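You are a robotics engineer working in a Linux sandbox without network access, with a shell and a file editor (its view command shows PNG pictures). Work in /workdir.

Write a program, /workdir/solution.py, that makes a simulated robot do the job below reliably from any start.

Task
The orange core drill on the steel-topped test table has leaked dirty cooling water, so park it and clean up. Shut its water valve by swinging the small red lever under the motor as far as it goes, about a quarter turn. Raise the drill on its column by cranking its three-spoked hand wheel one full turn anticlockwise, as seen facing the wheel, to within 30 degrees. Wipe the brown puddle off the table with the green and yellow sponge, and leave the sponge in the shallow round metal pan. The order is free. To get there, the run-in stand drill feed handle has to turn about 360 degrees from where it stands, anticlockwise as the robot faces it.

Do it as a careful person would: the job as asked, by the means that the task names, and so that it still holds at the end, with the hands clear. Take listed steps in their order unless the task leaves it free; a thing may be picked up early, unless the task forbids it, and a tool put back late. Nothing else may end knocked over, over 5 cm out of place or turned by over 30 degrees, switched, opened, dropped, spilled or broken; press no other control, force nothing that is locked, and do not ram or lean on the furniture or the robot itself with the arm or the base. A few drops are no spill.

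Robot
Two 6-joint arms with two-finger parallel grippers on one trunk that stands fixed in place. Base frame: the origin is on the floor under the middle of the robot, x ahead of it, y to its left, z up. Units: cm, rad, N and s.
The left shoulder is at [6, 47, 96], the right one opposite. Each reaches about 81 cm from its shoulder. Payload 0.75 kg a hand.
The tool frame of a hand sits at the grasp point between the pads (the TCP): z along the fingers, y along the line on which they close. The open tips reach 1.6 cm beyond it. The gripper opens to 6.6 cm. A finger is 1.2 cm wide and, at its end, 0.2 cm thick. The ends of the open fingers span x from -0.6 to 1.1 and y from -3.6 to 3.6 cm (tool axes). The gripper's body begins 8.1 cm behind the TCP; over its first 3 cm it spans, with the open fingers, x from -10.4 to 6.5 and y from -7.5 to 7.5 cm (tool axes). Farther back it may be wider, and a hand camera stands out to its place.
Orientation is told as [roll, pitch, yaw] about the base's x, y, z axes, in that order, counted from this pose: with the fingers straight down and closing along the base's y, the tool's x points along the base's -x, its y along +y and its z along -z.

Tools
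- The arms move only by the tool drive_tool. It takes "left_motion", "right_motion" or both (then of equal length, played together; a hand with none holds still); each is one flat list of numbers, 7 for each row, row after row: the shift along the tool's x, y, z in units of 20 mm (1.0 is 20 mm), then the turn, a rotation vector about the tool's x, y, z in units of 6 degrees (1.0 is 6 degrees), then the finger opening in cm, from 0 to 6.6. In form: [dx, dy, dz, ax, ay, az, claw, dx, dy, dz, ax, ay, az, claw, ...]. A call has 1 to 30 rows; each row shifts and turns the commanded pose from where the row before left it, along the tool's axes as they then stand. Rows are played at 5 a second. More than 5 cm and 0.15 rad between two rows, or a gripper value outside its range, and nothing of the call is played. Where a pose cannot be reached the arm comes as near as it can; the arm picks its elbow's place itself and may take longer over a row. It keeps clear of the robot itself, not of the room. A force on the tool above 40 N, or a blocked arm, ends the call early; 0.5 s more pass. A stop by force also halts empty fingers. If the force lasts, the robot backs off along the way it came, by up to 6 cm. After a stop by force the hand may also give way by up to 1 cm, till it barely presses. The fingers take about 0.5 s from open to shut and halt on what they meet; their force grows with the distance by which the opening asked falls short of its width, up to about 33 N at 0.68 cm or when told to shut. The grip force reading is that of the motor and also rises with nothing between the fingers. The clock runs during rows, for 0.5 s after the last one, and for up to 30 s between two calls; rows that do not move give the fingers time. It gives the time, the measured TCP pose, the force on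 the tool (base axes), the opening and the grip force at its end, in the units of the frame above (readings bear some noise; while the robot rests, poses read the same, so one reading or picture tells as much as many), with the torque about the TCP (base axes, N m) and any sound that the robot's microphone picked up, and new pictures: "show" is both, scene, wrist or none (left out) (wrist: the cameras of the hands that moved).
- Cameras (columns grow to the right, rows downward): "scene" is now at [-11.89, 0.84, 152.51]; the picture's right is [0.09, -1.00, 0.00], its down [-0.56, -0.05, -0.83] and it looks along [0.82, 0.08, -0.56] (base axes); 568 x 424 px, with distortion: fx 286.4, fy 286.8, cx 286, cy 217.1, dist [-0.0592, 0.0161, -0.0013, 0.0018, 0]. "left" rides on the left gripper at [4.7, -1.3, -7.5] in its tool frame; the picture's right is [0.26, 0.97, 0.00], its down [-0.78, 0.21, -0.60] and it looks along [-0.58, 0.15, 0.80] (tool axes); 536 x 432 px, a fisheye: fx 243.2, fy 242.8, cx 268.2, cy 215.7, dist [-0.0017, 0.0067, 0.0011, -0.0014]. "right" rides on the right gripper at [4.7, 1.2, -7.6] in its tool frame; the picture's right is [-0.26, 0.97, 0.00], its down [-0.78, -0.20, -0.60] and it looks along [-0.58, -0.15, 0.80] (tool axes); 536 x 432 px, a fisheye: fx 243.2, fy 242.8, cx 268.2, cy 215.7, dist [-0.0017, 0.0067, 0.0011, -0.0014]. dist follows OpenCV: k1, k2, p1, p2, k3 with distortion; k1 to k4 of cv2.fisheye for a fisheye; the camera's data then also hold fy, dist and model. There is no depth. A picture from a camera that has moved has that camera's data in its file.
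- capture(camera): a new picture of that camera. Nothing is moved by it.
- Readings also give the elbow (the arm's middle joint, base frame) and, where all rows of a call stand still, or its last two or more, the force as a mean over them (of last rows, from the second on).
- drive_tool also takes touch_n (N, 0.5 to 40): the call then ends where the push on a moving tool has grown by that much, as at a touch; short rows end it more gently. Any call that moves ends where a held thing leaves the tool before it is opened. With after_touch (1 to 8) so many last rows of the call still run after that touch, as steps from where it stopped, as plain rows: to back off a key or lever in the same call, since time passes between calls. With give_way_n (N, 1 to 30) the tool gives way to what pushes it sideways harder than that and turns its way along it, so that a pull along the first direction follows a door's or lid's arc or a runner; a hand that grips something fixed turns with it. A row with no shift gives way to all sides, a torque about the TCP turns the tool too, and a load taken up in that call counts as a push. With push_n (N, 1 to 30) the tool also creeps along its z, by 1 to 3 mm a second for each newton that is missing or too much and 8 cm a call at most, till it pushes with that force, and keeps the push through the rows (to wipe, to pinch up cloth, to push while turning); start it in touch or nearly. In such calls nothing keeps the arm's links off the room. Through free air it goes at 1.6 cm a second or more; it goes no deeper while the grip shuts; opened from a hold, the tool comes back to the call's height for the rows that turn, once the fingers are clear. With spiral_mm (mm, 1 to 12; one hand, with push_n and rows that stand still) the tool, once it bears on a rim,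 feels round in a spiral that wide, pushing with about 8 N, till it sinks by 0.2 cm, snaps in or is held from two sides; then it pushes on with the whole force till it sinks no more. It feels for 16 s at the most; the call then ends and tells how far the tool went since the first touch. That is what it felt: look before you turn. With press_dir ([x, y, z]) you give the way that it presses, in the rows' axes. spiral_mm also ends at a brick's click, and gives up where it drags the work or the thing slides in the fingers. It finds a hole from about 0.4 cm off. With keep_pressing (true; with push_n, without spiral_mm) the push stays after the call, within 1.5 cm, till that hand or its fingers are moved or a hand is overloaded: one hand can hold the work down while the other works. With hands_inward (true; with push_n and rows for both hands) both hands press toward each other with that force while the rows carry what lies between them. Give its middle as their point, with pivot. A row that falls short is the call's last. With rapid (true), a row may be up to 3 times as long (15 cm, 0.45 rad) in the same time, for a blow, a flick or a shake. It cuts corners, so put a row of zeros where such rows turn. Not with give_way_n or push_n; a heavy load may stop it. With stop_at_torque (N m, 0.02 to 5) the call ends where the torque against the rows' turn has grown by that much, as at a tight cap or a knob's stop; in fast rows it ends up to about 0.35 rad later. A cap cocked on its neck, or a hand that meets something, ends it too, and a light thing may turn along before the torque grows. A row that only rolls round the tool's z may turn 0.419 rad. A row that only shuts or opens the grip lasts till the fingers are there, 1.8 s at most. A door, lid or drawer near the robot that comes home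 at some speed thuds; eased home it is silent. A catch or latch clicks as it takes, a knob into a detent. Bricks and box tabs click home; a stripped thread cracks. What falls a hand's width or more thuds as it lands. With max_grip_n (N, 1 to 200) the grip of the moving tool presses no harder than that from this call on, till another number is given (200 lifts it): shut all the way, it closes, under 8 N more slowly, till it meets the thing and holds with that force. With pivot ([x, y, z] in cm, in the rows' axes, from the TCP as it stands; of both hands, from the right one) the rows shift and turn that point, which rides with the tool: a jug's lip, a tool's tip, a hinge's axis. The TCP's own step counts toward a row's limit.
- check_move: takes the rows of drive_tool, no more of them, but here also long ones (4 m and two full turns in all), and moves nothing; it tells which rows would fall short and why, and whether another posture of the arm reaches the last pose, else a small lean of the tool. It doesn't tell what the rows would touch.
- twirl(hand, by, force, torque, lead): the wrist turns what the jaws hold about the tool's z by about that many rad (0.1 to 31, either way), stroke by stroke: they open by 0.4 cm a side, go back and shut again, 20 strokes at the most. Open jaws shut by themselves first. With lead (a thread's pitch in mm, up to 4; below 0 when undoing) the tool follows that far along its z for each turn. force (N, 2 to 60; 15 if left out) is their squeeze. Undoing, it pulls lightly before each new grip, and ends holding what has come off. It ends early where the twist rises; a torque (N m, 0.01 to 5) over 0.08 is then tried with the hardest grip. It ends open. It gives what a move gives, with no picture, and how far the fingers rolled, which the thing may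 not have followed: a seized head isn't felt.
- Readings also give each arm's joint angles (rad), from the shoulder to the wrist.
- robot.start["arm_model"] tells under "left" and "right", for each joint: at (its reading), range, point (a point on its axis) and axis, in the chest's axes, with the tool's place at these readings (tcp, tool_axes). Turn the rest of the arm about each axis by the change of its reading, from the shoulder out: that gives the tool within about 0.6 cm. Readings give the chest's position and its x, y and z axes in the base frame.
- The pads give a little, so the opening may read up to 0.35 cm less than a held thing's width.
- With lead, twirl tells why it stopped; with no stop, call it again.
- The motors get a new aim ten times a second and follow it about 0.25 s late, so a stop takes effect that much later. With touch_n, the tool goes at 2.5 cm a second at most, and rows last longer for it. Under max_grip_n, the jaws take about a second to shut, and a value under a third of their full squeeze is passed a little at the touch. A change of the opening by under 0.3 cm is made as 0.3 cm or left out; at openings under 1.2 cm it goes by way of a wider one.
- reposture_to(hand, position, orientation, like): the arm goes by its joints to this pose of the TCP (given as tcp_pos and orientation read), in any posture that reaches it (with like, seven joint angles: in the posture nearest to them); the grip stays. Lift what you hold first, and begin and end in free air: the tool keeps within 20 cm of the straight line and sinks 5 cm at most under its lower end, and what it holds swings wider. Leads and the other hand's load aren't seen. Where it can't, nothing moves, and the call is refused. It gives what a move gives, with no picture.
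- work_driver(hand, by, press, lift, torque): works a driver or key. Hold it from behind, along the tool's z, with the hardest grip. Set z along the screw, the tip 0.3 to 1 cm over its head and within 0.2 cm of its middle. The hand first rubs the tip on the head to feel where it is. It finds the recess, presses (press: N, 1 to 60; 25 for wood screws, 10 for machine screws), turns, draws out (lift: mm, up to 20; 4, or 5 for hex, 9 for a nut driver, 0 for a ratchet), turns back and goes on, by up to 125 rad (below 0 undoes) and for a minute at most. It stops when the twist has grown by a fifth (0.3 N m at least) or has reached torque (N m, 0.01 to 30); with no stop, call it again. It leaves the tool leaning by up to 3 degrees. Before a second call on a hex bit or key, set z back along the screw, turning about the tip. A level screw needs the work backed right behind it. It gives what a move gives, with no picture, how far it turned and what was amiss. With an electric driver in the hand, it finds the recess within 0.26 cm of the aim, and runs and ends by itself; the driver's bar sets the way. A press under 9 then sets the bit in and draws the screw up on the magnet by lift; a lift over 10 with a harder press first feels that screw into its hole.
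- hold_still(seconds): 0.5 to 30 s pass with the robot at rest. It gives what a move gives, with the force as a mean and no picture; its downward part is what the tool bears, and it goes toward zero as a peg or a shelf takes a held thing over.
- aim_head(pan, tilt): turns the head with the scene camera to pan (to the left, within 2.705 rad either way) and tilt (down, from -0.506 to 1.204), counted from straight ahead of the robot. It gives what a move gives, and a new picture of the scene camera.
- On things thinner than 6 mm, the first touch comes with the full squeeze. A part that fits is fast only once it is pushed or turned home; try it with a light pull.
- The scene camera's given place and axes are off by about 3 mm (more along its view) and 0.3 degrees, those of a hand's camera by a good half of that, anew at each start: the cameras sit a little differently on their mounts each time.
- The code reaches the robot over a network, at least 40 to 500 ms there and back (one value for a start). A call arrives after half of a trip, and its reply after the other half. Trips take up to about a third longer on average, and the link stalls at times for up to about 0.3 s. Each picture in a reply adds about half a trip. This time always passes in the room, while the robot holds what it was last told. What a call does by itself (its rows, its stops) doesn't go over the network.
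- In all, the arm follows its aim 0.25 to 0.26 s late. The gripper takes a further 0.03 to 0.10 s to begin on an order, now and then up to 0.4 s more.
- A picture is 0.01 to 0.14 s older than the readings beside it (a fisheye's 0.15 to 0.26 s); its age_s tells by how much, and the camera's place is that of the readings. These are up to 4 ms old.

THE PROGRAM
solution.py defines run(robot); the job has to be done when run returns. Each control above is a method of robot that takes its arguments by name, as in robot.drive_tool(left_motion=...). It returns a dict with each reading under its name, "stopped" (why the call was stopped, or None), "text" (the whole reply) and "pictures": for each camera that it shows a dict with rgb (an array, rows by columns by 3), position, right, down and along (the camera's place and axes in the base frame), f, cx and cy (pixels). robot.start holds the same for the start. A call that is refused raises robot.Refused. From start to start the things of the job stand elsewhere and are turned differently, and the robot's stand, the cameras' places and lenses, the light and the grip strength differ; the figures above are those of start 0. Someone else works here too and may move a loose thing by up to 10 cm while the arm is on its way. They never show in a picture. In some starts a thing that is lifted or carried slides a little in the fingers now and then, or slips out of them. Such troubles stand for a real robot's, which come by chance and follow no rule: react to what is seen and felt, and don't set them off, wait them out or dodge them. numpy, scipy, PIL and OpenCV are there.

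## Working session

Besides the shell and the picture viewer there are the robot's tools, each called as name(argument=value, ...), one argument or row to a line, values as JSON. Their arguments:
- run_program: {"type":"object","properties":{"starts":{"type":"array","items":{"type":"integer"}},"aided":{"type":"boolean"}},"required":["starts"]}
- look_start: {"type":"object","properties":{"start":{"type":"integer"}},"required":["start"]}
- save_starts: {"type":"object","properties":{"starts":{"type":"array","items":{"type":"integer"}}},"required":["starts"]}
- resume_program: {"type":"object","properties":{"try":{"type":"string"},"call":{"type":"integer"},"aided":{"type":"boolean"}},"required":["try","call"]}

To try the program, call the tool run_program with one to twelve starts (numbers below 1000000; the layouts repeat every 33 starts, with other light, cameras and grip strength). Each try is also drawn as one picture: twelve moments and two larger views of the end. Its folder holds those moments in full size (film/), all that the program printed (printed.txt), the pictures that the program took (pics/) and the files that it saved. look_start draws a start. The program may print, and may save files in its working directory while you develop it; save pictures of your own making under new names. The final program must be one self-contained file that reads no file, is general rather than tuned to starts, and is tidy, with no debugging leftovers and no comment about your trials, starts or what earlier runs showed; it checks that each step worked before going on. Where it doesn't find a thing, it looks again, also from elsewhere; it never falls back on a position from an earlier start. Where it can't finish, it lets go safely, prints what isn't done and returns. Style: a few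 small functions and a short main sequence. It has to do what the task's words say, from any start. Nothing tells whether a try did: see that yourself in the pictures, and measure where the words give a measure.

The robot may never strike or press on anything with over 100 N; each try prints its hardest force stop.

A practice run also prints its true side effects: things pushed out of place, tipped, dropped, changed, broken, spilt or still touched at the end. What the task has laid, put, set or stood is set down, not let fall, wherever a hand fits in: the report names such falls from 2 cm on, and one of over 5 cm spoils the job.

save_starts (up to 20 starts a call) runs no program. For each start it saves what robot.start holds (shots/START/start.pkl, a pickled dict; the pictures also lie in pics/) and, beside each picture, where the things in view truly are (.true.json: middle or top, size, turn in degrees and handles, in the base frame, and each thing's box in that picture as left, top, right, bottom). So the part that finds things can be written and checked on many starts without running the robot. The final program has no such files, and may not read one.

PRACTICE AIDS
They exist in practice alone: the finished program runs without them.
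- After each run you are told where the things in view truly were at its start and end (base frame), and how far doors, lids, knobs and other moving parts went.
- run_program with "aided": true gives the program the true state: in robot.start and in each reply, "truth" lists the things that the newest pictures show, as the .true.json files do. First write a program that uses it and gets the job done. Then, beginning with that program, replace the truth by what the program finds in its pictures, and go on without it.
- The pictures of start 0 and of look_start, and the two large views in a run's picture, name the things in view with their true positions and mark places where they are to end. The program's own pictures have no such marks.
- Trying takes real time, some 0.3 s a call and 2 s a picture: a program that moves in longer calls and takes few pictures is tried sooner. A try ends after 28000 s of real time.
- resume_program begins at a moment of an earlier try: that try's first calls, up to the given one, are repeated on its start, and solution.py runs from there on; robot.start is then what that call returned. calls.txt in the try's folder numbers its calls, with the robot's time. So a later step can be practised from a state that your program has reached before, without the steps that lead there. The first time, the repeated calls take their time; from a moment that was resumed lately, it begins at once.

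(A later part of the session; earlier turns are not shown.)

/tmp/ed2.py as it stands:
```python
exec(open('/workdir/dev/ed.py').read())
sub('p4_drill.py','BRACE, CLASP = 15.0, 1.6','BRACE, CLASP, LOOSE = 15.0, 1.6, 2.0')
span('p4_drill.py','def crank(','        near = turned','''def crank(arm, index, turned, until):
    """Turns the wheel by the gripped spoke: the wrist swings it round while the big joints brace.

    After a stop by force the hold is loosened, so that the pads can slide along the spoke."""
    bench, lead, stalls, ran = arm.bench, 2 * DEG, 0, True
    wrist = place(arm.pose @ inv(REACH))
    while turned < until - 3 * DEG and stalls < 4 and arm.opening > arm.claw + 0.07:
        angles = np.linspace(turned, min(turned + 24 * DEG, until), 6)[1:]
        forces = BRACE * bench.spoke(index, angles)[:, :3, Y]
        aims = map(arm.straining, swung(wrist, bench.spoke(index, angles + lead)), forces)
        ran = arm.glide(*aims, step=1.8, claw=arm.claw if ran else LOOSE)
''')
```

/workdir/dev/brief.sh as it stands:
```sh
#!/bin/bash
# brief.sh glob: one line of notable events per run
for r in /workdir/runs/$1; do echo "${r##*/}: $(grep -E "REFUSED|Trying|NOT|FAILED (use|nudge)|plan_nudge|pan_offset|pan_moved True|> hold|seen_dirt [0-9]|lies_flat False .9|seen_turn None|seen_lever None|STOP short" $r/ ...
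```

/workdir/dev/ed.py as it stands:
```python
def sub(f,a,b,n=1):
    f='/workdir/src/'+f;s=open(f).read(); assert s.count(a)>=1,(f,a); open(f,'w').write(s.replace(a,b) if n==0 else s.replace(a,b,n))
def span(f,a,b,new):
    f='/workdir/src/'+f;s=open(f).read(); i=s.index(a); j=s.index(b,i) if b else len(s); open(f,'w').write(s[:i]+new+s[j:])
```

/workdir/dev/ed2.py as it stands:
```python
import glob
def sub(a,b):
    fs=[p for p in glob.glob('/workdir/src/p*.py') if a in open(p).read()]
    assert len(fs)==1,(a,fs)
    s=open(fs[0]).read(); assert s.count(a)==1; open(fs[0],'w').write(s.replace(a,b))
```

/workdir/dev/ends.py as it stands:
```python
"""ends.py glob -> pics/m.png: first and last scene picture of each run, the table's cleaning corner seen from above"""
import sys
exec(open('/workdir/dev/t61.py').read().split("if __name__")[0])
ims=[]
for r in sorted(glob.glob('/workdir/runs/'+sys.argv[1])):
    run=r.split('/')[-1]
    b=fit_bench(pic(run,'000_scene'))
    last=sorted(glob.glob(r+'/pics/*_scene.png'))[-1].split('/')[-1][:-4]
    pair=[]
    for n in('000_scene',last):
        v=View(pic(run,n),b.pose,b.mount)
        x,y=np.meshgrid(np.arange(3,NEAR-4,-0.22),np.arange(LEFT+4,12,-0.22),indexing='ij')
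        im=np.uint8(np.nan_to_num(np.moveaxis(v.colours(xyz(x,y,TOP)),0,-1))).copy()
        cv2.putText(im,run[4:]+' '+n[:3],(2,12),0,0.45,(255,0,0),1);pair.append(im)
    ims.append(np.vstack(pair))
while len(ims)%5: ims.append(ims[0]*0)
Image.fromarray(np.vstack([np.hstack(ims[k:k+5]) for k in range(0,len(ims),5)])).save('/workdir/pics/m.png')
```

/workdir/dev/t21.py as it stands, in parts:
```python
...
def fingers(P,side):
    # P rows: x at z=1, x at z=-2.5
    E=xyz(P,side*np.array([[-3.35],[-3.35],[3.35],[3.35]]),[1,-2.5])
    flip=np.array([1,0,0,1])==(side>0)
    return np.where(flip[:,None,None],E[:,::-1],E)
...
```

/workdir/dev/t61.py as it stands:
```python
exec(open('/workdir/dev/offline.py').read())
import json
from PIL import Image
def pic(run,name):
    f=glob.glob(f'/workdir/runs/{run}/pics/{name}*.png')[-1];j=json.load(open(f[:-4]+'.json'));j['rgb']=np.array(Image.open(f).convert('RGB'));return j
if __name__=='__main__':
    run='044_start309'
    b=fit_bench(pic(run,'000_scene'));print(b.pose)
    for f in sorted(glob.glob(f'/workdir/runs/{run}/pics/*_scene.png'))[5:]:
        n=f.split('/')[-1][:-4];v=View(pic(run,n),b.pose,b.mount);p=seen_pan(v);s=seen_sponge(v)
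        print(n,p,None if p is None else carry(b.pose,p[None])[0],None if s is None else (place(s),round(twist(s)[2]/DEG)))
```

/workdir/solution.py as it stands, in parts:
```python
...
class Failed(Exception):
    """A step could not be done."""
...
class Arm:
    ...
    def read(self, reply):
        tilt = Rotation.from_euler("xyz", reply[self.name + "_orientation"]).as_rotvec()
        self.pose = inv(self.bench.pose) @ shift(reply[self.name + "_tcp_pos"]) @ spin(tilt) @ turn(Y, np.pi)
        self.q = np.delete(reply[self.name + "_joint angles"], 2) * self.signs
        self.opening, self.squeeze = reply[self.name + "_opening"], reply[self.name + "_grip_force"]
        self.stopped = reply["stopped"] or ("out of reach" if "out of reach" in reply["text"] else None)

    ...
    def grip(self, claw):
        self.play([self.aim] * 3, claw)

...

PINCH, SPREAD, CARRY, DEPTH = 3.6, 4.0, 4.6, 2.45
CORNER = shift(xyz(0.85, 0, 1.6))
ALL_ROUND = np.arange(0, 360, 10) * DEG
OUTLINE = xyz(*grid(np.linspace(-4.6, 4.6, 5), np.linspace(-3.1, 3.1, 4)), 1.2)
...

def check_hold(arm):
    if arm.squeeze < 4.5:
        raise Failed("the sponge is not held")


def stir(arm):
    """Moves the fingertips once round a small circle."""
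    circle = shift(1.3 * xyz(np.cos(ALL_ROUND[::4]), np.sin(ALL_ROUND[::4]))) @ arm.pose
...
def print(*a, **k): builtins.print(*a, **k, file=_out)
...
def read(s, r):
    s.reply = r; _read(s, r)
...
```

```bash
cd /workdir; cp -r src src_068; cat > /tmp/e.py <<'EOF'
exec(open('/workdir/dev/ed2.py').read())
sub('''def check_hold(arm):
    if arm.squeeze < 4.5:
        raise Failed("the sponge is not held")
''','''def check_hold(arm):
    """Grips again where the squeeze has eased: the sponge may have only slid in the fingers."""
    if arm.squeeze < HELD:
        arm.grip(PINCH)
    if arm.squeeze < HELD:
        raise Failed("the sponge is not held")
''')
sub('''PINCH, SPREAD, CARRY, DEPTH = 3.6, 4.0, 4.6, 2.45
''','''PINCH, SPREAD, CARRY, DEPTH = 3.6, 4.0, 4.6, 2.45
HELD = 4.5
''')
EOF
python3 /tmp/e.py; grep -n "HELD" src/*; python3 dev/mk.py -; python3 -c "import ast;ast.parse(open('solution.py').read())"
```

```text
src/p7_sponge.py:4:HELD = 4.5
src/p8_clean.py:94:    if arm.squeeze < HELD:
src/p8_clean.py:96:    if arm.squeeze < HELD:
```

run_program(
  starts=[522],
)

```text
start 522: the program ran to its end; ended at 220 s after 126 calls; force stops 2, the hardest at 40 N; side effects: none; picture: runs/069_start522/film.png
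truly, at the start (base frame, cm): run-in stand drill water valve middle [73.3, -32.5, 92.1], turned to 80.0 degrees (shut 0.0, open 80.0); run-in stand drill feed handle middle [66.2, -24.2, 108.5], turned to 0.1 degrees (shut 0.0, open 360.0); sponge middle [65.5, 32.5, 73.6]; drip pan middle [51.5, 28.0, 73.5], turned -90.0 degrees
truly, at the end (base frame, cm): run-in stand drill water valve middle [73.3, -30.9, 102.8], turned to 0.0 degrees (shut 0.0, open 80.0); run-in stand drill feed handle middle [66.2, -24.2, 117.0], turned to -349.5 degrees (shut 0.0, open 360.0); sponge middle [52.2, 27.6, 73.9]; drip pan middle [51.6, 28.2, 73.5], turned -89.0 degrees
truly, parts that move: run-in stand drill water valve turns from 0 (shut) to 80 (open) degrees: 80 at the start, -0 to 80 on the way, 0 at the end; run-in stand drill feed handle turns from 0 (shut) to 360 (open) degrees: 0.1 at the start, -350.3 to 0.2 on the way, -349.5 at the end; run-in stand drill carriage slides from 0 (shut) to 260 (open) mm: -0 at the start, -0 to 85.6 on the way, 85.4 at the end; run-in stand drill switch turns from -25 (shut) to 25 (open) degrees: -25 at the start, -25 to -25 on the way, -25 at the end; run-in stand drill carriage lock turns from 0 (shut) to 180 (open) degrees: 0 at the start, 0 to 0 on the way, -0 at the end; run-in stand drill spindle turns from 0 (shut) to 360 (open) degrees: 0 at the start, 0 to 0 on the way, 0 at the end; run-in stand power switch turns from 0 (shut) to 90 (open) degrees: 0 at the start, 0 to 0 on the way, 0 at the end; run-in stand volts dial turns from 0 (shut) to 180 (open) degrees: 0 at the start, 0 to 0 on the way, 0 at the end
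```

```bash
cd /workdir; dev/brief.sh '069*'; cat runs/069_start522/printed.txt | tail -8; grep -n "grip<check_hold" -B3 -A6 runs/069_start522/log.txt | cut -c1-200; python3 dev/ends.py '069*'
```

```text
069_start522: hold 0.45;pan [ 0.5 -0.5 0. ];
```

View /workdir/runs/069_start522/film.png

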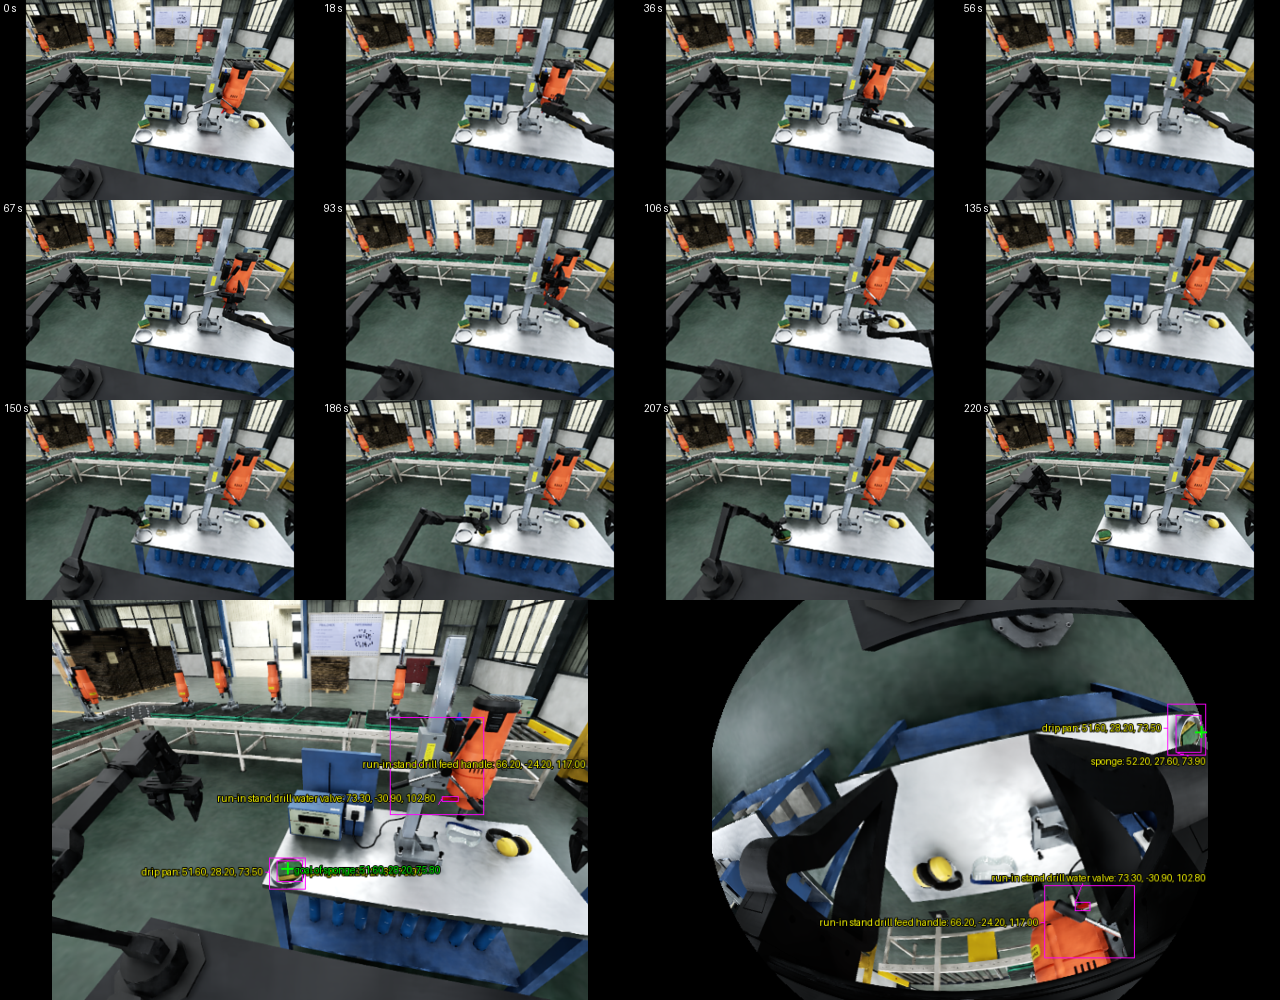

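```bash
cd /workdir; grep -hE "(ferry|wipe)" runs/069_start522/log.txt | grep -oE "op [0-9.]+/[0-9]+" | sort | uniq -c; echo ---; for f in runs/0[56]*/log.txt; do grep -E "(move<ferry|wipe<use|move<wipe|move<lay)" $f | grep -vE "op 3\.[5-9]/(6|7|8|9|1[0-9]) " | sed "s#^#${f#runs/} #" | cut -c1-190; done | head -30
```

```text
     15 op 3.7/8
      4 op 3.7/9
      2 op 3.8/9
---
051_start429/log.txt 145.2 l move<ferry<wipe    n6 [-9.3 49.8 79.2] lag [ 0.2 -0.1  1.7] F [ 22 -10 -10] op 3.5 [-26  52  66  34  37 -60]  
051_start429/log.txt 146.8 l move<ferry<wipe    n4 [-11.6  46.   79.4] lag [ 0.2 -0.4  1.7] F [ 22 -13  -8] op 3.5 [-30  50  69  35  36 -60]  
051_start429/log.txt 148.3 l move<ferry<wipe    n4 [-14.   42.1  79.2] lag [ 0.2 -0.4  1.7] F [ 21 -14  -8] op 3.5 [-34  50  71  36  34 -60]  
051_start429/log.txt 149.8 l move<ferry<wipe    n4 [-16.3  38.1  79.4] lag [ 0.2 -0.5  1.6] F [ 19 -15  -7] op 3.5 [-38  49  72  35  34 -59]  
051_start429/log.txt 151.4 l move<ferry<wipe    n4 [-18.4  34.2  79.7] lag [ 0.2 -0.6  0.4] F [-11  10   0] op 3.5 [-42  49  71  34  33 -56]  
051_start429/log.txt       view 17 scene scene_view<pan_moved<wipe<use_sponge 
051_start429/log.txt 153.7 l move<wipe<use_spon n5 [-18.1  34.   75.7] lag [-0.1 -0.3 -0.7] F [-14  15   7] op 3.5 [-42  54  70  38  30 -61]  
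051_start429/log.txt 154.8 l move<wipe<use_spon n2 [-18.4  34.   75. ] lag [-0.6  0.3 -1.5] F [ 0 -1  6] op 3.5 [-42  55  70  38  29 -61]  
051_start429/log.txt 155.8 l wipe<use_sponge    n1 [-18.2  34.1  74.7] lag [-0.2  0.1 -1.4] F [-10   9  10] op 3.5 [-42  55  70  40  29 -63]  
051_start429/log.txt 158.3 l wipe<use_sponge    n9 [-15.5  42.2  74.2] lag [-0.   1.2 -0.9] F [ 12 -14  -1] op 3.6 [-32  51  80  41  19 -57]  
051_start429/log.txt 159.4 l wipe<use_sponge    n2 [-14.2  43.8  74.6] lag [-0.   0.5 -1.2] F [-17   9   8] op 3.5 [-30  51  79  37  19 -52]  
051_start429/log.txt 161.9 l wipe<use_sponge    n9 [-15.5  34.2  74.6] lag [-0.6 -0.4 -1.3] F [-16  17   9] op 3.5 [-40  59  62  34  31 -55]  
051_start429/log.txt 163.2 l wipe<use_sponge    n3 [-17.5  34.5  74.2] lag [-0.9 -0.3 -0.9] F [ 18 -14   0] op 3.6 [-41  56  69  40  28 -63]  
051_start429/log.txt 165.8 l wipe<use_sponge    n9 [-15.5  42.2  74.2] lag [-0.1  1.2 -0.9] F [ 11 -14  -1] op 3.6 [-32  51  80  41  19 -57]  
051_start429/log.txt 166.9 l wipe<use_sponge    n2 [-14.3  43.8  74.5] lag [ 0.1  0.5 -1.1] F [-16   8   7] op 3.5 [-30  51  79  37  19 -52]  
051_start429/log.txt 169.5 l wipe<use_sponge    n9 [-15.6  34.2  74.7] lag [-0.5 -0.4 -1.3] F [-16  17  10] op 3.5 [-40  59  62  34  31 -55]  
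051_start429/log.txt 172.2 l move<ferry<over_pa n8 [-15.7  33.6  80. ] lag [ 0.4 -0.5  2.1] F [  6  -7 -10] op 3.5 [-40  54  61  28  37 -49]  
051_start429/log.txt 173.1 l move<ferry<over_pa n1 [-15.6  33.9  80.6] lag [ 0.4 -0.2  1.1] F [-8  7 -3] op 3.5 [-40  53  61  29  39 -49]  
051_start429/log.txt 174.2 l move<ferry<over_pa n2 [-15.6  34.4  79.6] lag [ 0.1 -0.1  0.4] F [ 14 -13  -3] op 3.5 [-39  53  63  29  36 -49]  
051_start429/log.txt 176.0 l move<ferry<over_pa n5 [-17.7  38.8  79.7] lag [ 0.3 -0.3  1.5] F [ 17 -15  -8] op 3.5 [-39  46  77  38  33 -64]  
051_start429/log.txt 177.8 l move<ferry<over_pa n5 [-19.8  43.4  79.9] lag [ 0.2 -0.2  1.2] F [ 14 -12  -9] op 3.5 [-37  40  88  47  32 -79]  
051_start429/log.txt 179.5 l move<ferry<over_pa n5 [-21.8  47.8  79.9] lag [0.1 0.  1. ] F [ 14 -10  -9] op 3.5 [-36  36  98  53  32 -91]  
051_start429/log.txt 181.2 l move<ferry<over_pa n5 [-23.9  52.4  80.1] lag [0.1 0.1 0.7] F [ 13 -10  -9] op 3.5 [ -33   31  106   57   33 -100]  
051_start429/log.txt 183.9 l move<lay<use_spong n2 [-23.4  52.1  79.9] lag [ 0.1 -0.4 -0.7] F [-10   7   6] op 3.5 [ -33   32  106   60   33 -103]  
051_start429/log.txt 185.1 l move<lay<use_spong n2 [-23.8  52.1  78.5] lag [-0.  -0.2 -0.9] F [-11   9   5] op 3.5 [ -34   34  105   59   33 -103]  
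051_start429/log.txt 186.4 l move<lay<use_spong n3 [-23.7  52.1  75.2] lag [-0.1 -0.1 -1.1] F [-11   7  10] op 3.5 [ -34   39  105   65   31 -110]  
051_start431/log.txt 182.8 l move<ferry<wipe    n6 [-7.2 56.1 79.2] lag [ 0.4 -0.1  1.7] F [ 24  -5 -10] op 3.8 [-14  51  68 -23  30  38]  
051_start431/log.txt 184.6 l move<ferry<wipe    n6 [-10.2  51.1  79.1] lag [ 0.3 -0.4  1.8] F [23 -7 -9] op 3.8 [-21  49  73 -18  26  27]  
051_start431/log.txt 186.6 l move<ferry<wipe    n6 [-13.3  45.8  79.3] lag [ 0.2 -0.3  1.7] F [ 20 -10  -8] op 3.8 [-28  47  75  -5  22   8]  
051_start431/log.txt 188.2 l move<ferry<wipe    n5 [-16.1  40.7  79.9] lag [ 0.4 -0.5  1.7] F [-4  4 -7] op 3.8 [-35  47  75   7  23  -9]  
```

```bash
cd /workdir; python3 dev/mk.py final; awk 'length>120' solution.py | wc -l; wc -l solution.py; python3 -m pyflakes solution.py 2>&1 | head; python3 - <<'EOF'
import ast,re,collections
s=open('/workdir/solution.py').read()
t=ast.parse(s)
names=set()
for n in ast.walk(t):
    if isinstance(n,(ast.FunctionDef,ast.ClassDef)): names.add(n.name)
for n in t.body:
    if isinstance(n,ast.Assign):
        for x in ast.walk(n.targets[0]):
            if isinstance(x,ast.Name): names.add(x.id)
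print([n for n in names if len(re.findall(r'\b'+n+r'\b',s))<2])
print(re.findall(r'.*(?:open\(|pickle|truth|print\().*',s))
EOF
```

```text
0
1318 solution.py
python3.13: No module named pyflakes
[]
['        print("NOT DONE: nothing of the job, as the table with the drill was not found.")', '        print(f"NOT DONE: could not {what}: {amiss}." if amiss else f"Done: {what}.")']
```

run_program(
  starts=[600,601,602,603,604,605,606,607,608,609,610,611],
)

```text
start 600: the program ran to its end; ended at 302 s after 178 calls; force stops 0; side effects: none; picture: runs/070_start600/film.png
truly, at the start (base frame, cm): run-in stand drill water valve middle [25.3, -71.3, 92.1], turned to 80.0 degrees (shut 0.0, open 80.0); run-in stand drill feed handle middle [26.2, -60.4, 108.5], turned to 0.1 degrees (shut 0.0, open 360.0); sponge middle [61.3, -22.1, 73.6]; drip pan middle [52.7, -13.1, 73.5], turned -135.0 degrees; run-in stand drill carriage lock middle [40.0, -59.0, 109.0], turned to 0.0 degrees (shut 0.0, open 180.0); run-in stand drill carriage middle [27.4, -71.6, 110.5], slid to -0.0 (shut 0.0, open 26.0); run-in stand drill plug middle [55.7, -50.1, 86.0], turned -135.0 degrees; run-in stand drill cord middle [46.6, -67.5, 84.8]; run-in stand drill spindle middle [22.6, -76.4, 88.0], turned to 0.0 degrees (shut 0.0, open 360.0)
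truly, at the end (base frame, cm): run-in stand drill water valve middle [26.5, -70.2, 102.9], turned to 0.0 degrees (shut 0.0, open 80.0); run-in stand drill feed handle middle [26.2, -60.4, 117.1], turned to -353.5 degrees (shut 0.0, open 360.0); sponge middle [53.3, -14.0, 73.9]; drip pan middle [52.6, -13.4, 73.5], turned -135.0 degrees; run-in stand drill carriage lock middle [40.0, -59.0, 117.6], turned to -0.0 degrees (shut 0.0, open 180.0); run-in stand drill carriage middle [27.4, -71.6, 119.2], slid to 8.64 (shut 0.0, open 26.0); run-in stand drill spindle middle [22.6, -76.4, 96.7], turned to 0.0 degrees (shut 0.0, open 360.0)
truly, parts that move: run-in stand drill water valve turns from 0 (shut) to 80 (open) degrees: 80 at the start, -0 to 80 on the way, 0 at the end; run-in stand drill feed handle turns from 0 (shut) to 360 (open) degrees: 0.1 at the start, -354.2 to 2.1 on the way, -353.5 at the end; run-in stand drill carriage lock turns from 0 (shut) to 180 (open) degrees: 0 at the start, 0 to 0 on the way, -0 at the end; run-in stand drill carriage slides from 0 (shut) to 260 (open) mm: -0 at the start, -0.5 to 86.6 on the way, 86.4 at the end; run-in stand drill spindle turns from 0 (shut) to 360 (open) degrees: 0 at the start, 0 to 0 on the way, 0 at the end; run-in stand drill switch turns from -25 (shut) to 25 (open) degrees: -25 at the start, -25 to -25 on the way, -25 at the end; run-in stand volts dial turns from 0 (shut) to 180 (open) degrees: 0 at the start, 0 to 0 on the way, 0 at the end; run-in stand power switch turns from 0 (shut) to 90 (open) degrees: 0 at the start, 0 to 0 on the way, 0 at the end
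Done: raise the drill.
Done: shut the water valve.
Done: take the hand clear of the drill.
Done: wipe up and leave the sponge in the pan.
Done: take the hand clear of the table.

start 601: the program ran to its end; ended at 285 s after 160 calls; force stops 3, the hardest at 40 N; side effects: none; picture: runs/070_start601/film.png
truly, at the start (base frame, cm): run-in stand drill water valve middle [73.3, -32.5, 92.1], turned to 80.0 degrees (shut 0.0, open 80.0); run-in stand drill feed handle middle [66.2, -24.2, 108.5], turned to 0.1 degrees (shut 0.0, open 360.0); sponge middle [69.7, 30.9, 73.6]; drip pan middle [55.3, 28.3, 73.5], turned 90.0 degrees
truly, at the end (base frame, cm): run-in stand drill water valve middle [73.3, -30.9, 102.9], turned to 0.0 degrees (shut 0.0, open 80.0); run-in stand drill feed handle middle [66.2, -24.2, 117.1], turned to -350.2 degrees (shut 0.0, open 360.0); sponge middle [54.6, 28.0, 73.9]; drip pan middle [55.5, 28.5, 73.5], turned 92.0 degrees
truly, parts that move: run-in stand drill water valve turns from 0 (shut) to 80 (open) degrees: 80 at the start, -0 to 80 on the way, 0 at the end; run-in stand drill feed handle turns from 0 (shut) to 360 (open) degrees: 0.1 at the start, -351.2 to 0.5 on the way, -350.2 at the end; run-in stand drill switch turns from -25 (shut) to 25 (open) degrees: -25 at the start, -25 to -25 on the way, -25 at the end; run-in stand drill carriage slides from 0 (shut) to 260 (open) mm: -0 at the start, -0.1 to 85.8 on the way, 85.6 at the end; run-in stand drill carriage lock turns from 0 (shut) to 180 (open) degrees: 0 at the start, 0 to 0 on the way, -0 at the end; run-in stand drill spindle turns from 0 (shut) to 360 (open) degrees: 0 at the start, 0 to 0 on the way, 0 at the end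; run-in stand power switch turns from 0 (shut) to 90 (open) degrees: 0 at the start, 0 to 0 on the way, 0 at the end; run-in stand volts dial turns from 0 (shut) to 180 (open) degrees: 0 at the start, 0 to 0 on the way, 0 at the end
Done: raise the drill.
Done: shut the water valve.
Done: take the hand clear of the drill.
Done: wipe up and leave the sponge in the pan.
Done: take the hand clear of the table.

start 602: the program ran to its end; ended at 215 s after 143 calls; force stops 2, the hardest at 40 N; side effects: none; picture: runs/070_start602/film.png
truly, at the start (base frame, cm): run-in stand drill water valve middle [73.3, -32.5, 92.1], turned to 80.0 degrees (shut 0.0, open 80.0); run-in stand drill feed handle middle [66.2, -24.2, 108.5], turned to 0.1 degrees (shut 0.0, open 360.0); sponge middle [65.5, 25.1, 73.6]; drip pan middle [51.0, 30.8, 73.5], turned 103.0 degrees
truly, at the end (base frame, cm): run-in stand drill water valve middle [73.3, -30.9, 103.0], turned to 0.0 degrees (shut 0.0, open 80.0); run-in stand drill feed handle middle [66.2, -24.2, 117.2], turned to -355.7 degrees (shut 0.0, open 360.0); sponge middle [51.2, 30.8, 73.9]; drip pan middle [50.8, 30.9, 73.5], turned 103.0 degrees
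truly, parts that move: run-in stand drill water valve turns from 0 (shut) to 80 (open) degrees: 80 at the start, -0 to 80 on the way, 0 at the end; run-in stand drill feed handle turns from 0 (shut) to 360 (open) degrees: 0.1 at the start, -356.4 to 0.5 on the way, -355.7 at the end; run-in stand drill carriage slides from 0 (shut) to 260 (open) mm: -0 at the start, -0.1 to 87.1 on the way, 86.9 at the end; run-in stand drill switch turns from -25 (shut) to 25 (open) degrees: -25 at the start, -25 to -25 on the way, -25 at the end; run-in stand drill carriage lock turns from 0 (shut) to 180 (open) degrees: 0 at the start, 0 to 0 on the way, -0 at the end; run-in stand drill spindle turns from 0 (shut) to 360 (open) degrees: 0 at the start, 0 to 0 on the way, 0 at the end; run-in stand volts dial turns from 0 (shut) to 180 (open) degrees: 0 at the start, 0 to 0 on the way, 0 at the end; run-in stand power switch turns from 0 (shut) to 90 (open) degrees: 0 at the start, 0 to 0 on the way, 0 at the end
Done: raise the drill.
Done: shut the water valve.
Done: take the hand clear of the drill.
Done: wipe up and leave the sponge in the pan.
Done: take the hand clear of the table.

start 603: the program ran to its end; ended at 298 s after 180 calls; force stops 2, the hardest at 40 N; side effects: none; picture: runs/070_start603/film.png
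truly, at the start (base frame, cm): run-in stand drill water valve middle [73.3, -37.5, 92.1], turned to 80.0 degrees (shut 0.0, open 80.0); run-in stand drill feed handle middle [66.2, -29.2, 108.5], turned to 0.1 degrees (shut 0.0, open 360.0); sponge middle [71.5, 24.6, 73.6]; drip pan middle [57.4, 23.4, 73.5], turned 178.0 degrees
truly, at the end (base frame, cm): run-in stand drill water valve middle [73.3, -35.9, 102.9], turned to 0.0 degrees (shut 0.0, open 80.0); run-in stand drill feed handle middle [66.2, -29.2, 117.1], turned to -352.8 degrees (shut 0.0, open 360.0); sponge middle [57.9, 22.8, 73.9]; drip pan middle [57.5, 23.6, 73.5], turned 179.0 degrees
truly, parts that move: run-in stand drill water valve turns from 0 (shut) to 80 (open) degrees: 80 at the start, -0 to 80 on the way, 0 at the end; run-in stand drill feed handle turns from 0 (shut) to 360 (open) degrees: 0.1 at the start, -353.7 to 0.3 on the way, -352.8 at the end; run-in stand drill switch turns from -25 (shut) to 25 (open) degrees: -25 at the start, -25 to -25 on the way, -25 at the end; run-in stand drill carriage slides from 0 (shut) to 260 (open) mm: -0 at the start, -0.1 to 86.4 on the way, 86.2 at the end; run-in stand drill carriage lock turns from 0 (shut) to 180 (open) degrees: 0 at the start, 0 to 0 on the way, -0 at the end; run-in stand drill spindle turns from 0 (shut) to 360 (open) degrees: 0 at the start, 0 to 0 on the way, 0 at the end; run-in stand power switch turns from 0 (shut) to 90 (open) degrees: 0 at the start, 0 to 0 on the way, 0 at the end; run-in stand volts dial turns from 0 (shut) to 180 (open) degrees: 0 at the start, 0 to 0 on the way, 0 at the end
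Done: raise the drill.
Done: shut the water valve.
Done: take the hand clear of the drill.
Done: wipe up and leave the sponge in the pan.
Done: take the hand clear of the table.

start 604: the program ran to its end; ended at 224 s after 155 calls; force stops 2, the hardest at 40 N; side effects: none; picture: runs/070_start604/film.png
truly, at the start (base frame, cm): run-in stand drill water valve middle [73.3, -37.5, 92.1], turned to 80.0 degrees (shut 0.0, open 80.0); run-in stand drill feed handle middle [66.2, -29.2, 108.5], turned to 0.1 degrees (shut 0.0, open 360.0); sponge middle [66.4, 26.2, 73.6]; drip pan middle [51.8, 26.7, 73.5], turned -92.0 degrees
truly, at the end (base frame, cm): run-in stand drill water valve middle [73.3, -35.9, 103.3], turned to 0.0 degrees (shut 0.0, open 80.0); run-in stand drill feed handle middle [66.2, -29.2, 117.5], turned to -366.4 degrees (shut 0.0, open 360.0); sponge middle [52.1, 26.9, 73.9]; drip pan middle [51.9, 26.9, 73.5], turned -91.0 degrees
truly, parts that move: run-in stand drill water valve turns from 0 (shut) to 80 (open) degrees: 80 at the start, -0 to 80 on the way, 0 at the end; run-in stand drill feed handle turns from 0 (shut) to 360 (open) degrees: 0.1 at the start, -367.1 to 1.4 on the way, -366.4 at the end; run-in stand drill carriage slides from 0 (shut) to 260 (open) mm: -0 at the start, -0.3 to 89.7 on the way, 89.5 at the end; run-in stand drill switch turns from -25 (shut) to 25 (open) degrees: -25 at the start, -25 to -25 on the way, -25 at the end; run-in stand drill carriage lock turns from 0 (shut) to 180 (open) degrees: 0 at the start, 0 to 0 on the way, -0 at the end; run-in stand drill spindle turns from 0 (shut) to 360 (open) degrees: 0 at the start, 0 to 0 on the way, 0 at the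 end; run-in stand volts dial turns from 0 (shut) to 180 (open) degrees: 0 at the start, 0 to 0 on the way, 0 at the end; run-in stand power switch turns from 0 (shut) to 90 (open) degrees: 0 at the start, 0 to 0 on the way, 0 at the end
Done: raise the drill.
Done: shut the water valve.
Done: take the hand clear of the drill.
Done: wipe up and leave the sponge in the pan.
Done: take the hand clear of the table.

start 605: the program ran to its end; ended at 232 s after 144 calls; force stops 1, the hardest at 40 N; side effects: none; picture: runs/070_start605/film.png
truly, at the start (base frame, cm): run-in stand drill water valve middle [73.3, -32.5, 92.1], turned to 80.0 degrees (shut 0.0, open 80.0); run-in stand drill feed handle middle [66.2, -24.2, 108.5], turned to 0.1 degrees (shut 0.0, open 360.0); sponge middle [68.0, 34.2, 73.6]; drip pan middle [51.9, 30.5, 73.5], turned -162.0 degrees
truly, at the end (base frame, cm): run-in stand drill water valve middle [73.3, -30.9, 103.0], turned to 0.0 degrees (shut 0.0, open 80.0); run-in stand drill feed handle middle [66.2, -24.2, 117.2], turned to -356.3 degrees (shut 0.0, open 360.0); sponge middle [52.6, 30.7, 73.9]; drip pan middle [51.9, 30.6, 73.5], turned -159.0 degrees
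truly, parts that move: run-in stand drill water valve turns from 0 (shut) to 80 (open) degrees: 80 at the start, -0 to 80 on the way, 0 at the end; run-in stand drill feed handle turns from 0 (shut) to 360 (open) degrees: 0.1 at the start, -356.3 to 0.2 on the way, -356.3 at the end; run-in stand drill carriage slides from 0 (shut) to 260 (open) mm: -0 at the start, -0 to 87.1 on the way, 87 at the end; run-in stand drill switch turns from -25 (shut) to 25 (open) degrees: -25 at the start, -25 to -25 on the way, -25 at the end; run-in stand drill carriage lock turns from 0 (shut) to 180 (open) degrees: 0 at the start, 0 to 0 on the way, -0 at the end; run-in stand drill spindle turns from 0 (shut) to 360 (open) degrees: 0 at the start, 0 to 0 on the way, 0 at the end; run-in stand power switch turns from 0 (shut) to 90 (open) degrees: 0 at the start, 0 to 0 on the way, 0 at the end; run-in stand volts dial turns from 0 (shut) to 180 (open) degrees: 0 at the start, 0 to 0 on the way, 0 at the end
Done: raise the drill.
Done: shut the water valve.
Done: take the hand clear of the drill.
Done: wipe up and leave the sponge in the pan.
Done: take the hand clear of the table.

start 606: the program ran to its end; ended at 188 s after 123 calls; force stops 0; side effects: none; picture: runs/070_start606/film.png
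truly, at the start (base frame, cm): run-in stand drill water valve middle [68.3, -32.5, 92.1], turned to 80.0 degrees (shut 0.0, open 80.0); run-in stand drill feed handle middle [61.2, -24.2, 108.5], turned to 0.1 degrees (shut 0.0, open 360.0); sponge middle [61.5, 28.3, 73.6]; drip pan middle [46.5, 28.0, 73.5], turned -90.0 degrees; run-in stand drill carriage middle [70.0, -31.3, 110.5], slid to -0.0 (shut 0.0, open 26.0)
truly, at the end (base frame, cm): run-in stand drill water valve middle [68.3, -30.9, 103.1], turned to 0.0 degrees (shut 0.0, open 80.0); run-in stand drill feed handle middle [61.2, -24.2, 117.3], turned to -361.2 degrees (shut 0.0, open 360.0); sponge middle [47.7, 28.0, 73.9]; drip pan middle [47.3, 27.8, 73.5], turned -88.0 degrees; run-in stand drill carriage middle [70.0, -31.3, 119.3], slid to 8.83 (shut 0.0, open 26.0); run-in stand drill spindle middle [70.0, -38.0, 96.9], turned to 0.0 degrees (shut 0.0, open 360.0)
truly, parts that move: run-in stand drill water valve turns from 0 (shut) to 80 (open) degrees: 80 at the start, -0 to 80 on the way, 0 at the end; run-in stand drill feed handle turns from 0 (shut) to 360 (open) degrees: 0.1 at the start, -361.9 to 4 on the way, -361.2 at the end; run-in stand drill carriage slides from 0 (shut) to 260 (open) mm: -0 at the start, -1 to 88.4 on the way, 88.3 at the end; run-in stand drill switch turns from -25 (shut) to 25 (open) degrees: -25 at the start, -25 to -25 on the way, -25 at the end; run-in stand drill carriage lock turns from 0 (shut) to 180 (open) degrees: 0 at the start, 0 to 0 on the way, -0 at the end; run-in stand drill spindle turns from 0 (shut) to 360 (open) degrees: 0 at the start, 0 to 0 on the way, 0 at the end; run-in stand power switch turns from 0 (shut) to 90 (open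) degrees: 0 at the start, 0 to 0 on the way, 0 at the end; run-in stand volts dial turns from 0 (shut) to 180 (open) degrees: 0 at the start, 0 to 0 on the way, 0 at the end
Done: raise the drill.
Done: shut the water valve.
Done: take the hand clear of the drill.
Done: wipe up and leave the sponge in the pan.
Done: take the hand clear of the table.

start 607: the program ran to its end; ended at 208 s after 126 calls; force stops 0; side effects: none; picture: runs/070_start607/film.png
truly, at the start (base frame, cm): run-in stand drill water valve middle [68.3, -32.5, 92.1], turned to 80.0 degrees (shut 0.0, open 80.0); run-in stand drill feed handle middle [61.2, -24.2, 108.5], turned to 0.1 degrees (shut 0.0, open 360.0); sponge middle [61.6, 28.7, 73.6]; drip pan middle [46.5, 28.0, 73.5], turned -90.0 degrees; run-in stand drill carriage middle [70.0, -31.3, 110.5], slid to -0.0 (shut 0.0, open 26.0)
truly, at the end (base frame, cm): run-in stand drill water valve middle [68.3, -30.9, 102.9], turned to 0.0 degrees (shut 0.0, open 80.0); run-in stand drill feed handle middle [61.2, -24.2, 117.1], turned to -352.0 degrees (shut 0.0, open 360.0); sponge middle [47.7, 29.3, 73.9]; drip pan middle [46.5, 28.0, 73.5], turned -90.0 degrees; run-in stand drill carriage middle [70.0, -31.3, 119.1], slid to 8.6 (shut 0.0, open 26.0); run-in stand drill spindle middle [70.0, -38.0, 96.6], turned to 0.0 degrees (shut 0.0, open 360.0)
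truly, parts that move: run-in stand drill water valve turns from 0 (shut) to 80 (open) degrees: 80 at the start, -0 to 80 on the way, 0 at the end; run-in stand drill feed handle turns from 0 (shut) to 360 (open) degrees: 0.1 at the start, -352.7 to 1.5 on the way, -352 at the end; run-in stand drill carriage slides from 0 (shut) to 260 (open) mm: -0 at the start, -0.4 to 86.2 on the way, 86 at the end; run-in stand drill switch turns from -25 (shut) to 25 (open) degrees: -25 at the start, -25 to -25 on the way, -25 at the end; run-in stand drill carriage lock turns from 0 (shut) to 180 (open) degrees: 0 at the start, 0 to 0 on the way, -0 at the end; run-in stand drill spindle turns from 0 (shut) to 360 (open) degrees: 0 at the start, 0 to 0 on the way, 0 at the end; run-in stand volts dial turns from 0 (shut) to 180 (open) degrees: 0 at the start, 0 to 0 on the way, 0 at the end; run-in stand power switch turns from 0 (shut) to 90 (open) degrees: 0 at the start, 0 to 0 on the way, 0 at the end
Done: raise the drill.
Done: shut the water valve.
Done: take the hand clear of the drill.
Done: wipe up and leave the sponge in the pan.
Done: take the hand clear of the table.

start 608: the program ran to its end; ended at 219 s after 141 calls; force stops 0; side effects: none; picture: runs/070_start608/film.png
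truly, at the start (base frame, cm): run-in stand drill water valve middle [73.3, -32.5, 92.1], turned to 80.0 degrees (shut 0.0, open 80.0); run-in stand drill feed handle middle [66.2, -24.2, 108.5], turned to 0.1 degrees (shut 0.0, open 360.0); sponge middle [68.0, 30.3, 73.6]; drip pan middle [51.5, 28.0, 73.5], turned -90.0 degrees
truly, at the end (base frame, cm): run-in stand drill water valve middle [73.3, -30.9, 103.0], turned to 0.0 degrees (shut 0.0, open 80.0); run-in stand drill feed handle middle [66.2, -24.2, 117.2], turned to -354.9 degrees (shut 0.0, open 360.0); sponge middle [51.9, 27.5, 73.9]; drip pan middle [51.9, 27.9, 73.5], turned -89.0 degrees
truly, parts that move: run-in stand drill water valve turns from 0 (shut) to 80 (open) degrees: 80 at the start, -0 to 80 on the way, 0 at the end; run-in stand drill feed handle turns from 0 (shut) to 360 (open) degrees: 0.1 at the start, -355.9 to 0.3 on the way, -354.9 at the end; run-in stand drill carriage slides from 0 (shut) to 260 (open) mm: -0 at the start, -0.1 to 87 on the way, 86.7 at the end; run-in stand drill switch turns from -25 (shut) to 25 (open) degrees: -25 at the start, -25 to -25 on the way, -25 at the end; run-in stand drill carriage lock turns from 0 (shut) to 180 (open) degrees: 0 at the start, 0 to 0 on the way, -0 at the end; run-in stand drill spindle turns from 0 (shut) to 360 (open) degrees: 0 at the start, 0 to 0 on the way, 0 at the end; run-in stand power switch turns from 0 (shut) to 90 (open) degrees: 0 at the start, 0 to 0 on the way, 0 at the end; run-in stand volts dial turns from 0 (shut) to 180 (open) degrees: 0 at the start, 0 to 0 on the way, 0 at the end
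Done: raise the drill.
Done: shut the water valve.
Done: take the hand clear of the drill.
Done: wipe up and leave the sponge in the pan.
Done: take the hand clear of the table.

start 609: the program ran to its end; ended at 230 s after 138 calls; force stops 2, the hardest at 40 N; side effects: none; picture: runs/070_start609/film.png
truly, at the start (base frame, cm): run-in stand drill water valve middle [73.3, -32.5, 92.1], turned to 80.0 degrees (shut 0.0, open 80.0); run-in stand drill feed handle middle [66.2, -24.2, 108.5], turned to 0.1 degrees (shut 0.0, open 360.0); sponge middle [70.3, 30.6, 73.6]; drip pan middle [51.5, 28.0, 73.5], turned -90.0 degrees
truly, at the end (base frame, cm): run-in stand drill water valve middle [73.3, -30.9, 102.9], turned to 0.0 degrees (shut 0.0, open 80.0); run-in stand drill feed handle middle [66.2, -24.2, 117.1], turned to -352.7 degrees (shut 0.0, open 360.0); sponge middle [51.5, 27.3, 73.9]; drip pan middle [51.8, 28.1, 73.5], turned -89.0 degrees
truly, parts that move: run-in stand drill water valve turns from 0 (shut) to 80 (open) degrees: 80 at the start, -0 to 80 on the way, 0 at the end; run-in stand drill feed handle turns from 0 (shut) to 360 (open) degrees: 0.1 at the start, -353.5 to 0.3 on the way, -352.7 at the end; run-in stand drill carriage slides from 0 (shut) to 260 (open) mm: -0 at the start, -0.1 to 86.4 on the way, 86.2 at the end; run-in stand drill switch turns from -25 (shut) to 25 (open) degrees: -25 at the start, -25 to -25 on the way, -25 at the end; run-in stand drill carriage lock turns from 0 (shut) to 180 (open) degrees: 0 at the start, 0 to 0 on the way, -0 at the end; run-in stand drill spindle turns from 0 (shut) to 360 (open) degrees: 0 at the start, 0 to 0 on the way, 0 at the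 end; run-in stand power switch turns from 0 (shut) to 90 (open) degrees: 0 at the start, 0 to 0 on the way, 0 at the end; run-in stand volts dial turns from 0 (shut) to 180 (open) degrees: 0 at the start, 0 to 0 on the way, 0 at the end
Done: raise the drill.
Done: shut the water valve.
Done: take the hand clear of the drill.
Done: wipe up and leave the sponge in the pan.
Done: take the hand clear of the table.

start 610: the program ran to its end; ended at 244 s after 148 calls; force stops 1, the hardest at 40 N; side effects: none; picture: runs/070_start610/film.png
truly, at the start (base frame, cm): run-in stand drill water valve middle [73.3, -32.5, 92.1], turned to 80.0 degrees (shut 0.0, open 80.0); run-in stand drill feed handle middle [66.2, -24.2, 108.5], turned to 0.1 degrees (shut 0.0, open 360.0); sponge middle [67.8, 29.6, 73.6]; drip pan middle [51.5, 28.0, 73.5], turned -90.0 degrees
truly, at the end (base frame, cm): run-in stand drill water valve middle [73.3, -30.9, 102.8], turned to 0.0 degrees (shut 0.0, open 80.0); run-in stand drill feed handle middle [66.2, -24.2, 117.0], turned to -348.8 degrees (shut 0.0, open 360.0); sponge middle [51.5, 26.9, 73.9]; drip pan middle [51.6, 27.7, 73.5], turned -89.0 degrees
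truly, parts that move: run-in stand drill water valve turns from 0 (shut) to 80 (open) degrees: 80 at the start, -0 to 80 on the way, 0 at the end; run-in stand drill feed handle turns from 0 (shut) to 360 (open) degrees: 0.1 at the start, -349.6 to 1.2 on the way, -348.8 at the end; run-in stand drill carriage slides from 0 (shut) to 260 (open) mm: -0 at the start, -0.3 to 85.4 on the way, 85.2 at the end; run-in stand drill switch turns from -25 (shut) to 25 (open) degrees: -25 at the start, -25 to -25 on the way, -25 at the end; run-in stand drill carriage lock turns from 0 (shut) to 180 (open) degrees: 0 at the start, 0 to 0 on the way, -0 at the end; run-in stand drill spindle turns from 0 (shut) to 360 (open) degrees: 0 at the start, 0 to 0 on the way, 0 at the end; run-in stand power switch turns from 0 (shut) to 90 (open) degrees: 0 at the start, 0 to 0 on the way, 0 at the end; run-in stand volts dial turns from 0 (shut) to 180 (open) degrees: 0 at the start, 0 to 0 on the way, 0 at the end
Done: raise the drill.
Done: shut the water valve.
Done: take the hand clear of the drill.
Done: wipe up and leave the sponge in the pan.
Done: take the hand clear of the table.

start 611: the program ran to its end; ended at 236 s after 148 calls; force stops 0; side effects: none; picture: runs/070_start611/film.png
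truly, at the start (base frame, cm): run-in stand drill water valve middle [73.3, -32.5, 92.1], turned to 80.0 degrees (shut 0.0, open 80.0); run-in stand drill feed handle middle [66.2, -24.2, 108.5], turned to 0.1 degrees (shut 0.0, open 360.0); sponge middle [65.2, 29.7, 73.6]; drip pan middle [51.5, 28.0, 73.5], turned -90.0 degrees
truly, at the end (base frame, cm): run-in stand drill water valve middle [73.3, -30.9, 102.8], turned to 0.0 degrees (shut 0.0, open 80.0); run-in stand drill feed handle middle [66.2, -24.2, 117.0], turned to -347.0 degrees (shut 0.0, open 360.0); sponge middle [52.0, 27.6, 73.9]; drip pan middle [51.8, 28.1, 73.5], turned -90.0 degrees
truly, parts that move: run-in stand drill water valve turns from 0 (shut) to 80 (open) degrees: 80 at the start, -0 to 80 on the way, 0 at the end; run-in stand drill feed handle turns from 0 (shut) to 360 (open) degrees: 0.1 at the start, -348.1 to 0.2 on the way, -347 at the end; run-in stand drill carriage slides from 0 (shut) to 260 (open) mm: -0 at the start, -0 to 85.1 on the way, 84.8 at the end; run-in stand drill switch turns from -25 (shut) to 25 (open) degrees: -25 at the start, -25 to -25 on the way, -25 at the end; run-in stand drill carriage lock turns from 0 (shut) to 180 (open) degrees: 0 at the start, 0 to 0 on the way, -0 at the end; run-in stand drill spindle turns from 0 (shut) to 360 (open) degrees: 0 at the start, 0 to 0 on the way, 0 at the end; run-in stand power switch turns from 0 (shut) to 90 (open) degrees: 0 at the start, 0 to 0 on the way, 0 at the end; run-in stand volts dial turns from 0 (shut) to 180 (open) degrees: 0 at the start, 0 to 0 on the way, 0 at the end
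Done: raise the drill.
Done: shut the water valve.
Done: take the hand clear of the drill.
Done: wipe up and leave the sponge in the pan.
Done: take the hand clear of the table.
```

```bash
cd /workdir; cp solution.py solution_070.py; cp -r src src_070; python3 dev/ends.py '070*'; cat dev/ends.py
```

```text
"""ends.py glob -> pics/m.png: first and last scene picture of each run, the table's cleaning corner seen from above"""
import sys
exec(open('/workdir/dev/t61.py').read().split("if __name__")[0])
ims=[]
for r in sorted(glob.glob('/workdir/runs/'+sys.argv[1])):
    run=r.split('/')[-1]
    b=fit_bench(pic(run,'000_scene'))
    last=sorted(glob.glob(r+'/pics/*_scene.png'))[-1].split('/')[-1][:-4]
    pair=[]
    for n in('000_scene',last):
        v=View(pic(run,n),b.pose,b.mount)
        x,y=np.meshgrid(np.arange(3,NEAR-4,-0.22),np.arange(LEFT+4,12,-0.22),indexing='ij')
        im=np.uint8(np.nan_to_num(np.moveaxis(v.colours(xyz(x,y,TOP)),0,-1))).copy()
        cv2.putText(im,run[4:]+' '+n[:3],(2,12),0,0.45,(255,0,0),1);pair.append(im)
    ims.append(np.vstack(pair))
while len(ims)%5: ims.append(ims[0]*0)
Image.fromarray(np.vstack([np.hstack(ims[k:k+5]) for k in range(0,len(ims),5)])).save('/workdir/pics/m.png')
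```

View /workdir/pics/m.png

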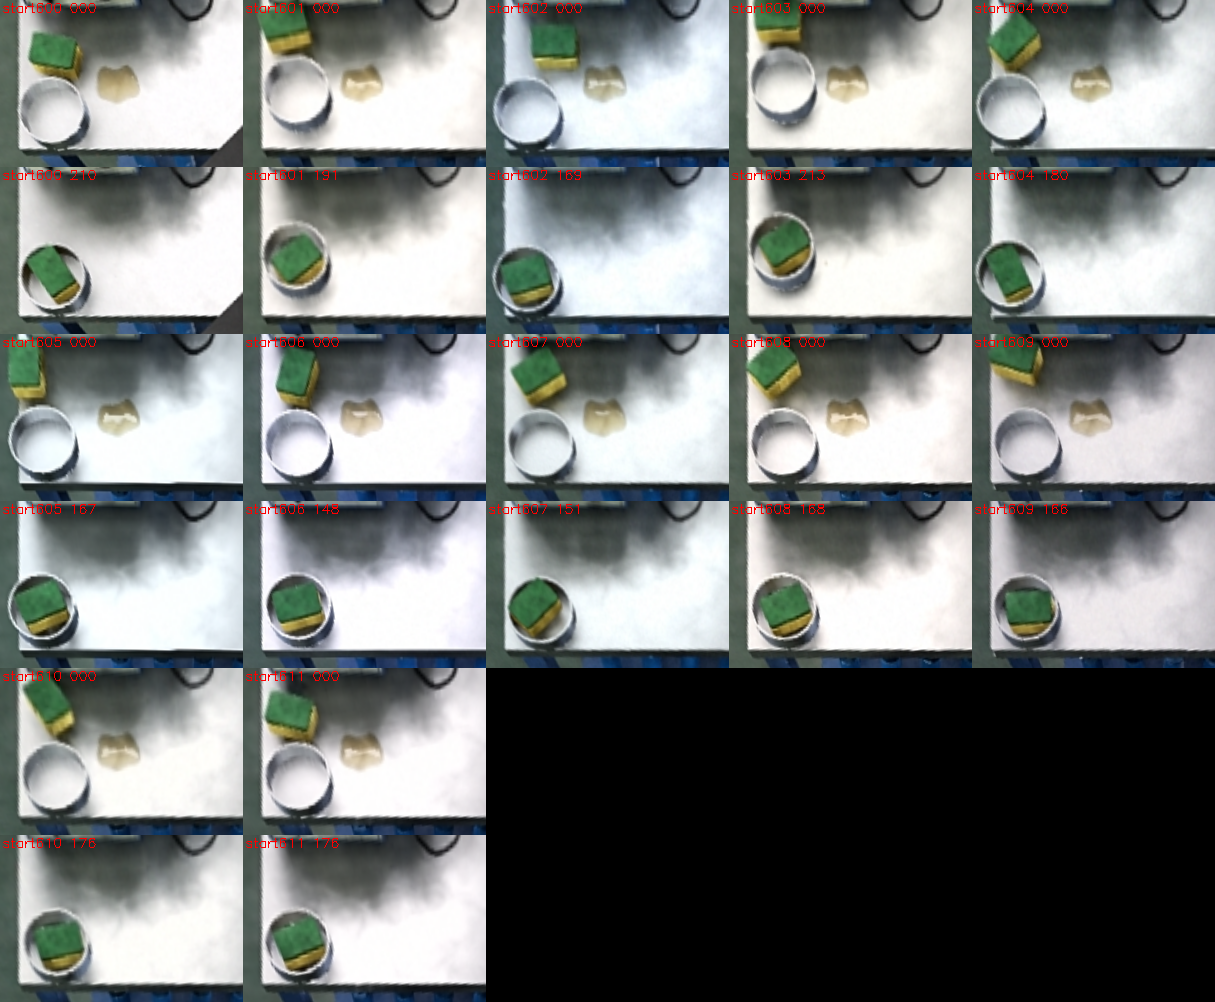

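```bash
cd /workdir; python3 - <<'EOF'
from PIL import Image
im=Image.open('pics/m.png').crop((729,0,972,334)).resize((729,1002),Image.BICUBIC); im.save('pics/z603.png')
EOF
cat runs/070_start603/calls.txt | tail -90 | cut -c1-110 | awk 'NR%3==0' | head -40
```

```text
93 167.8 s drive_tool
96 178.9 s drive_tool
99 183.1 s drive_tool
102 188.7 s reposture_to
105 192.8 s reposture_to
108 197.3 s reposture_to
111 200.8 s drive_tool
114 207.0 s drive_tool
117 211.1 s drive_tool
120 216.9 s reposture_to
123 220.8 s reposture_to
126 223.9 s capture
129 227.4 s capture
132 230.4 s drive_tool
135 232.7 s capture
138 238.0 s drive_tool
141 242.1 s drive_tool
144 245.9 s drive_tool
147 248.9 s drive_tool
150 255.3 s drive_tool
153 260.2 s drive_tool
156 266.2 s drive_tool
159 270.8 s drive_tool
162 273.1 s capture
165 275.8 s drive_tool
168 281.2 s drive_tool
171 287.0 s drive_tool
174 289.9 s drive_tool
177 295.5 s reposture_to
180 297.8 s capture
```

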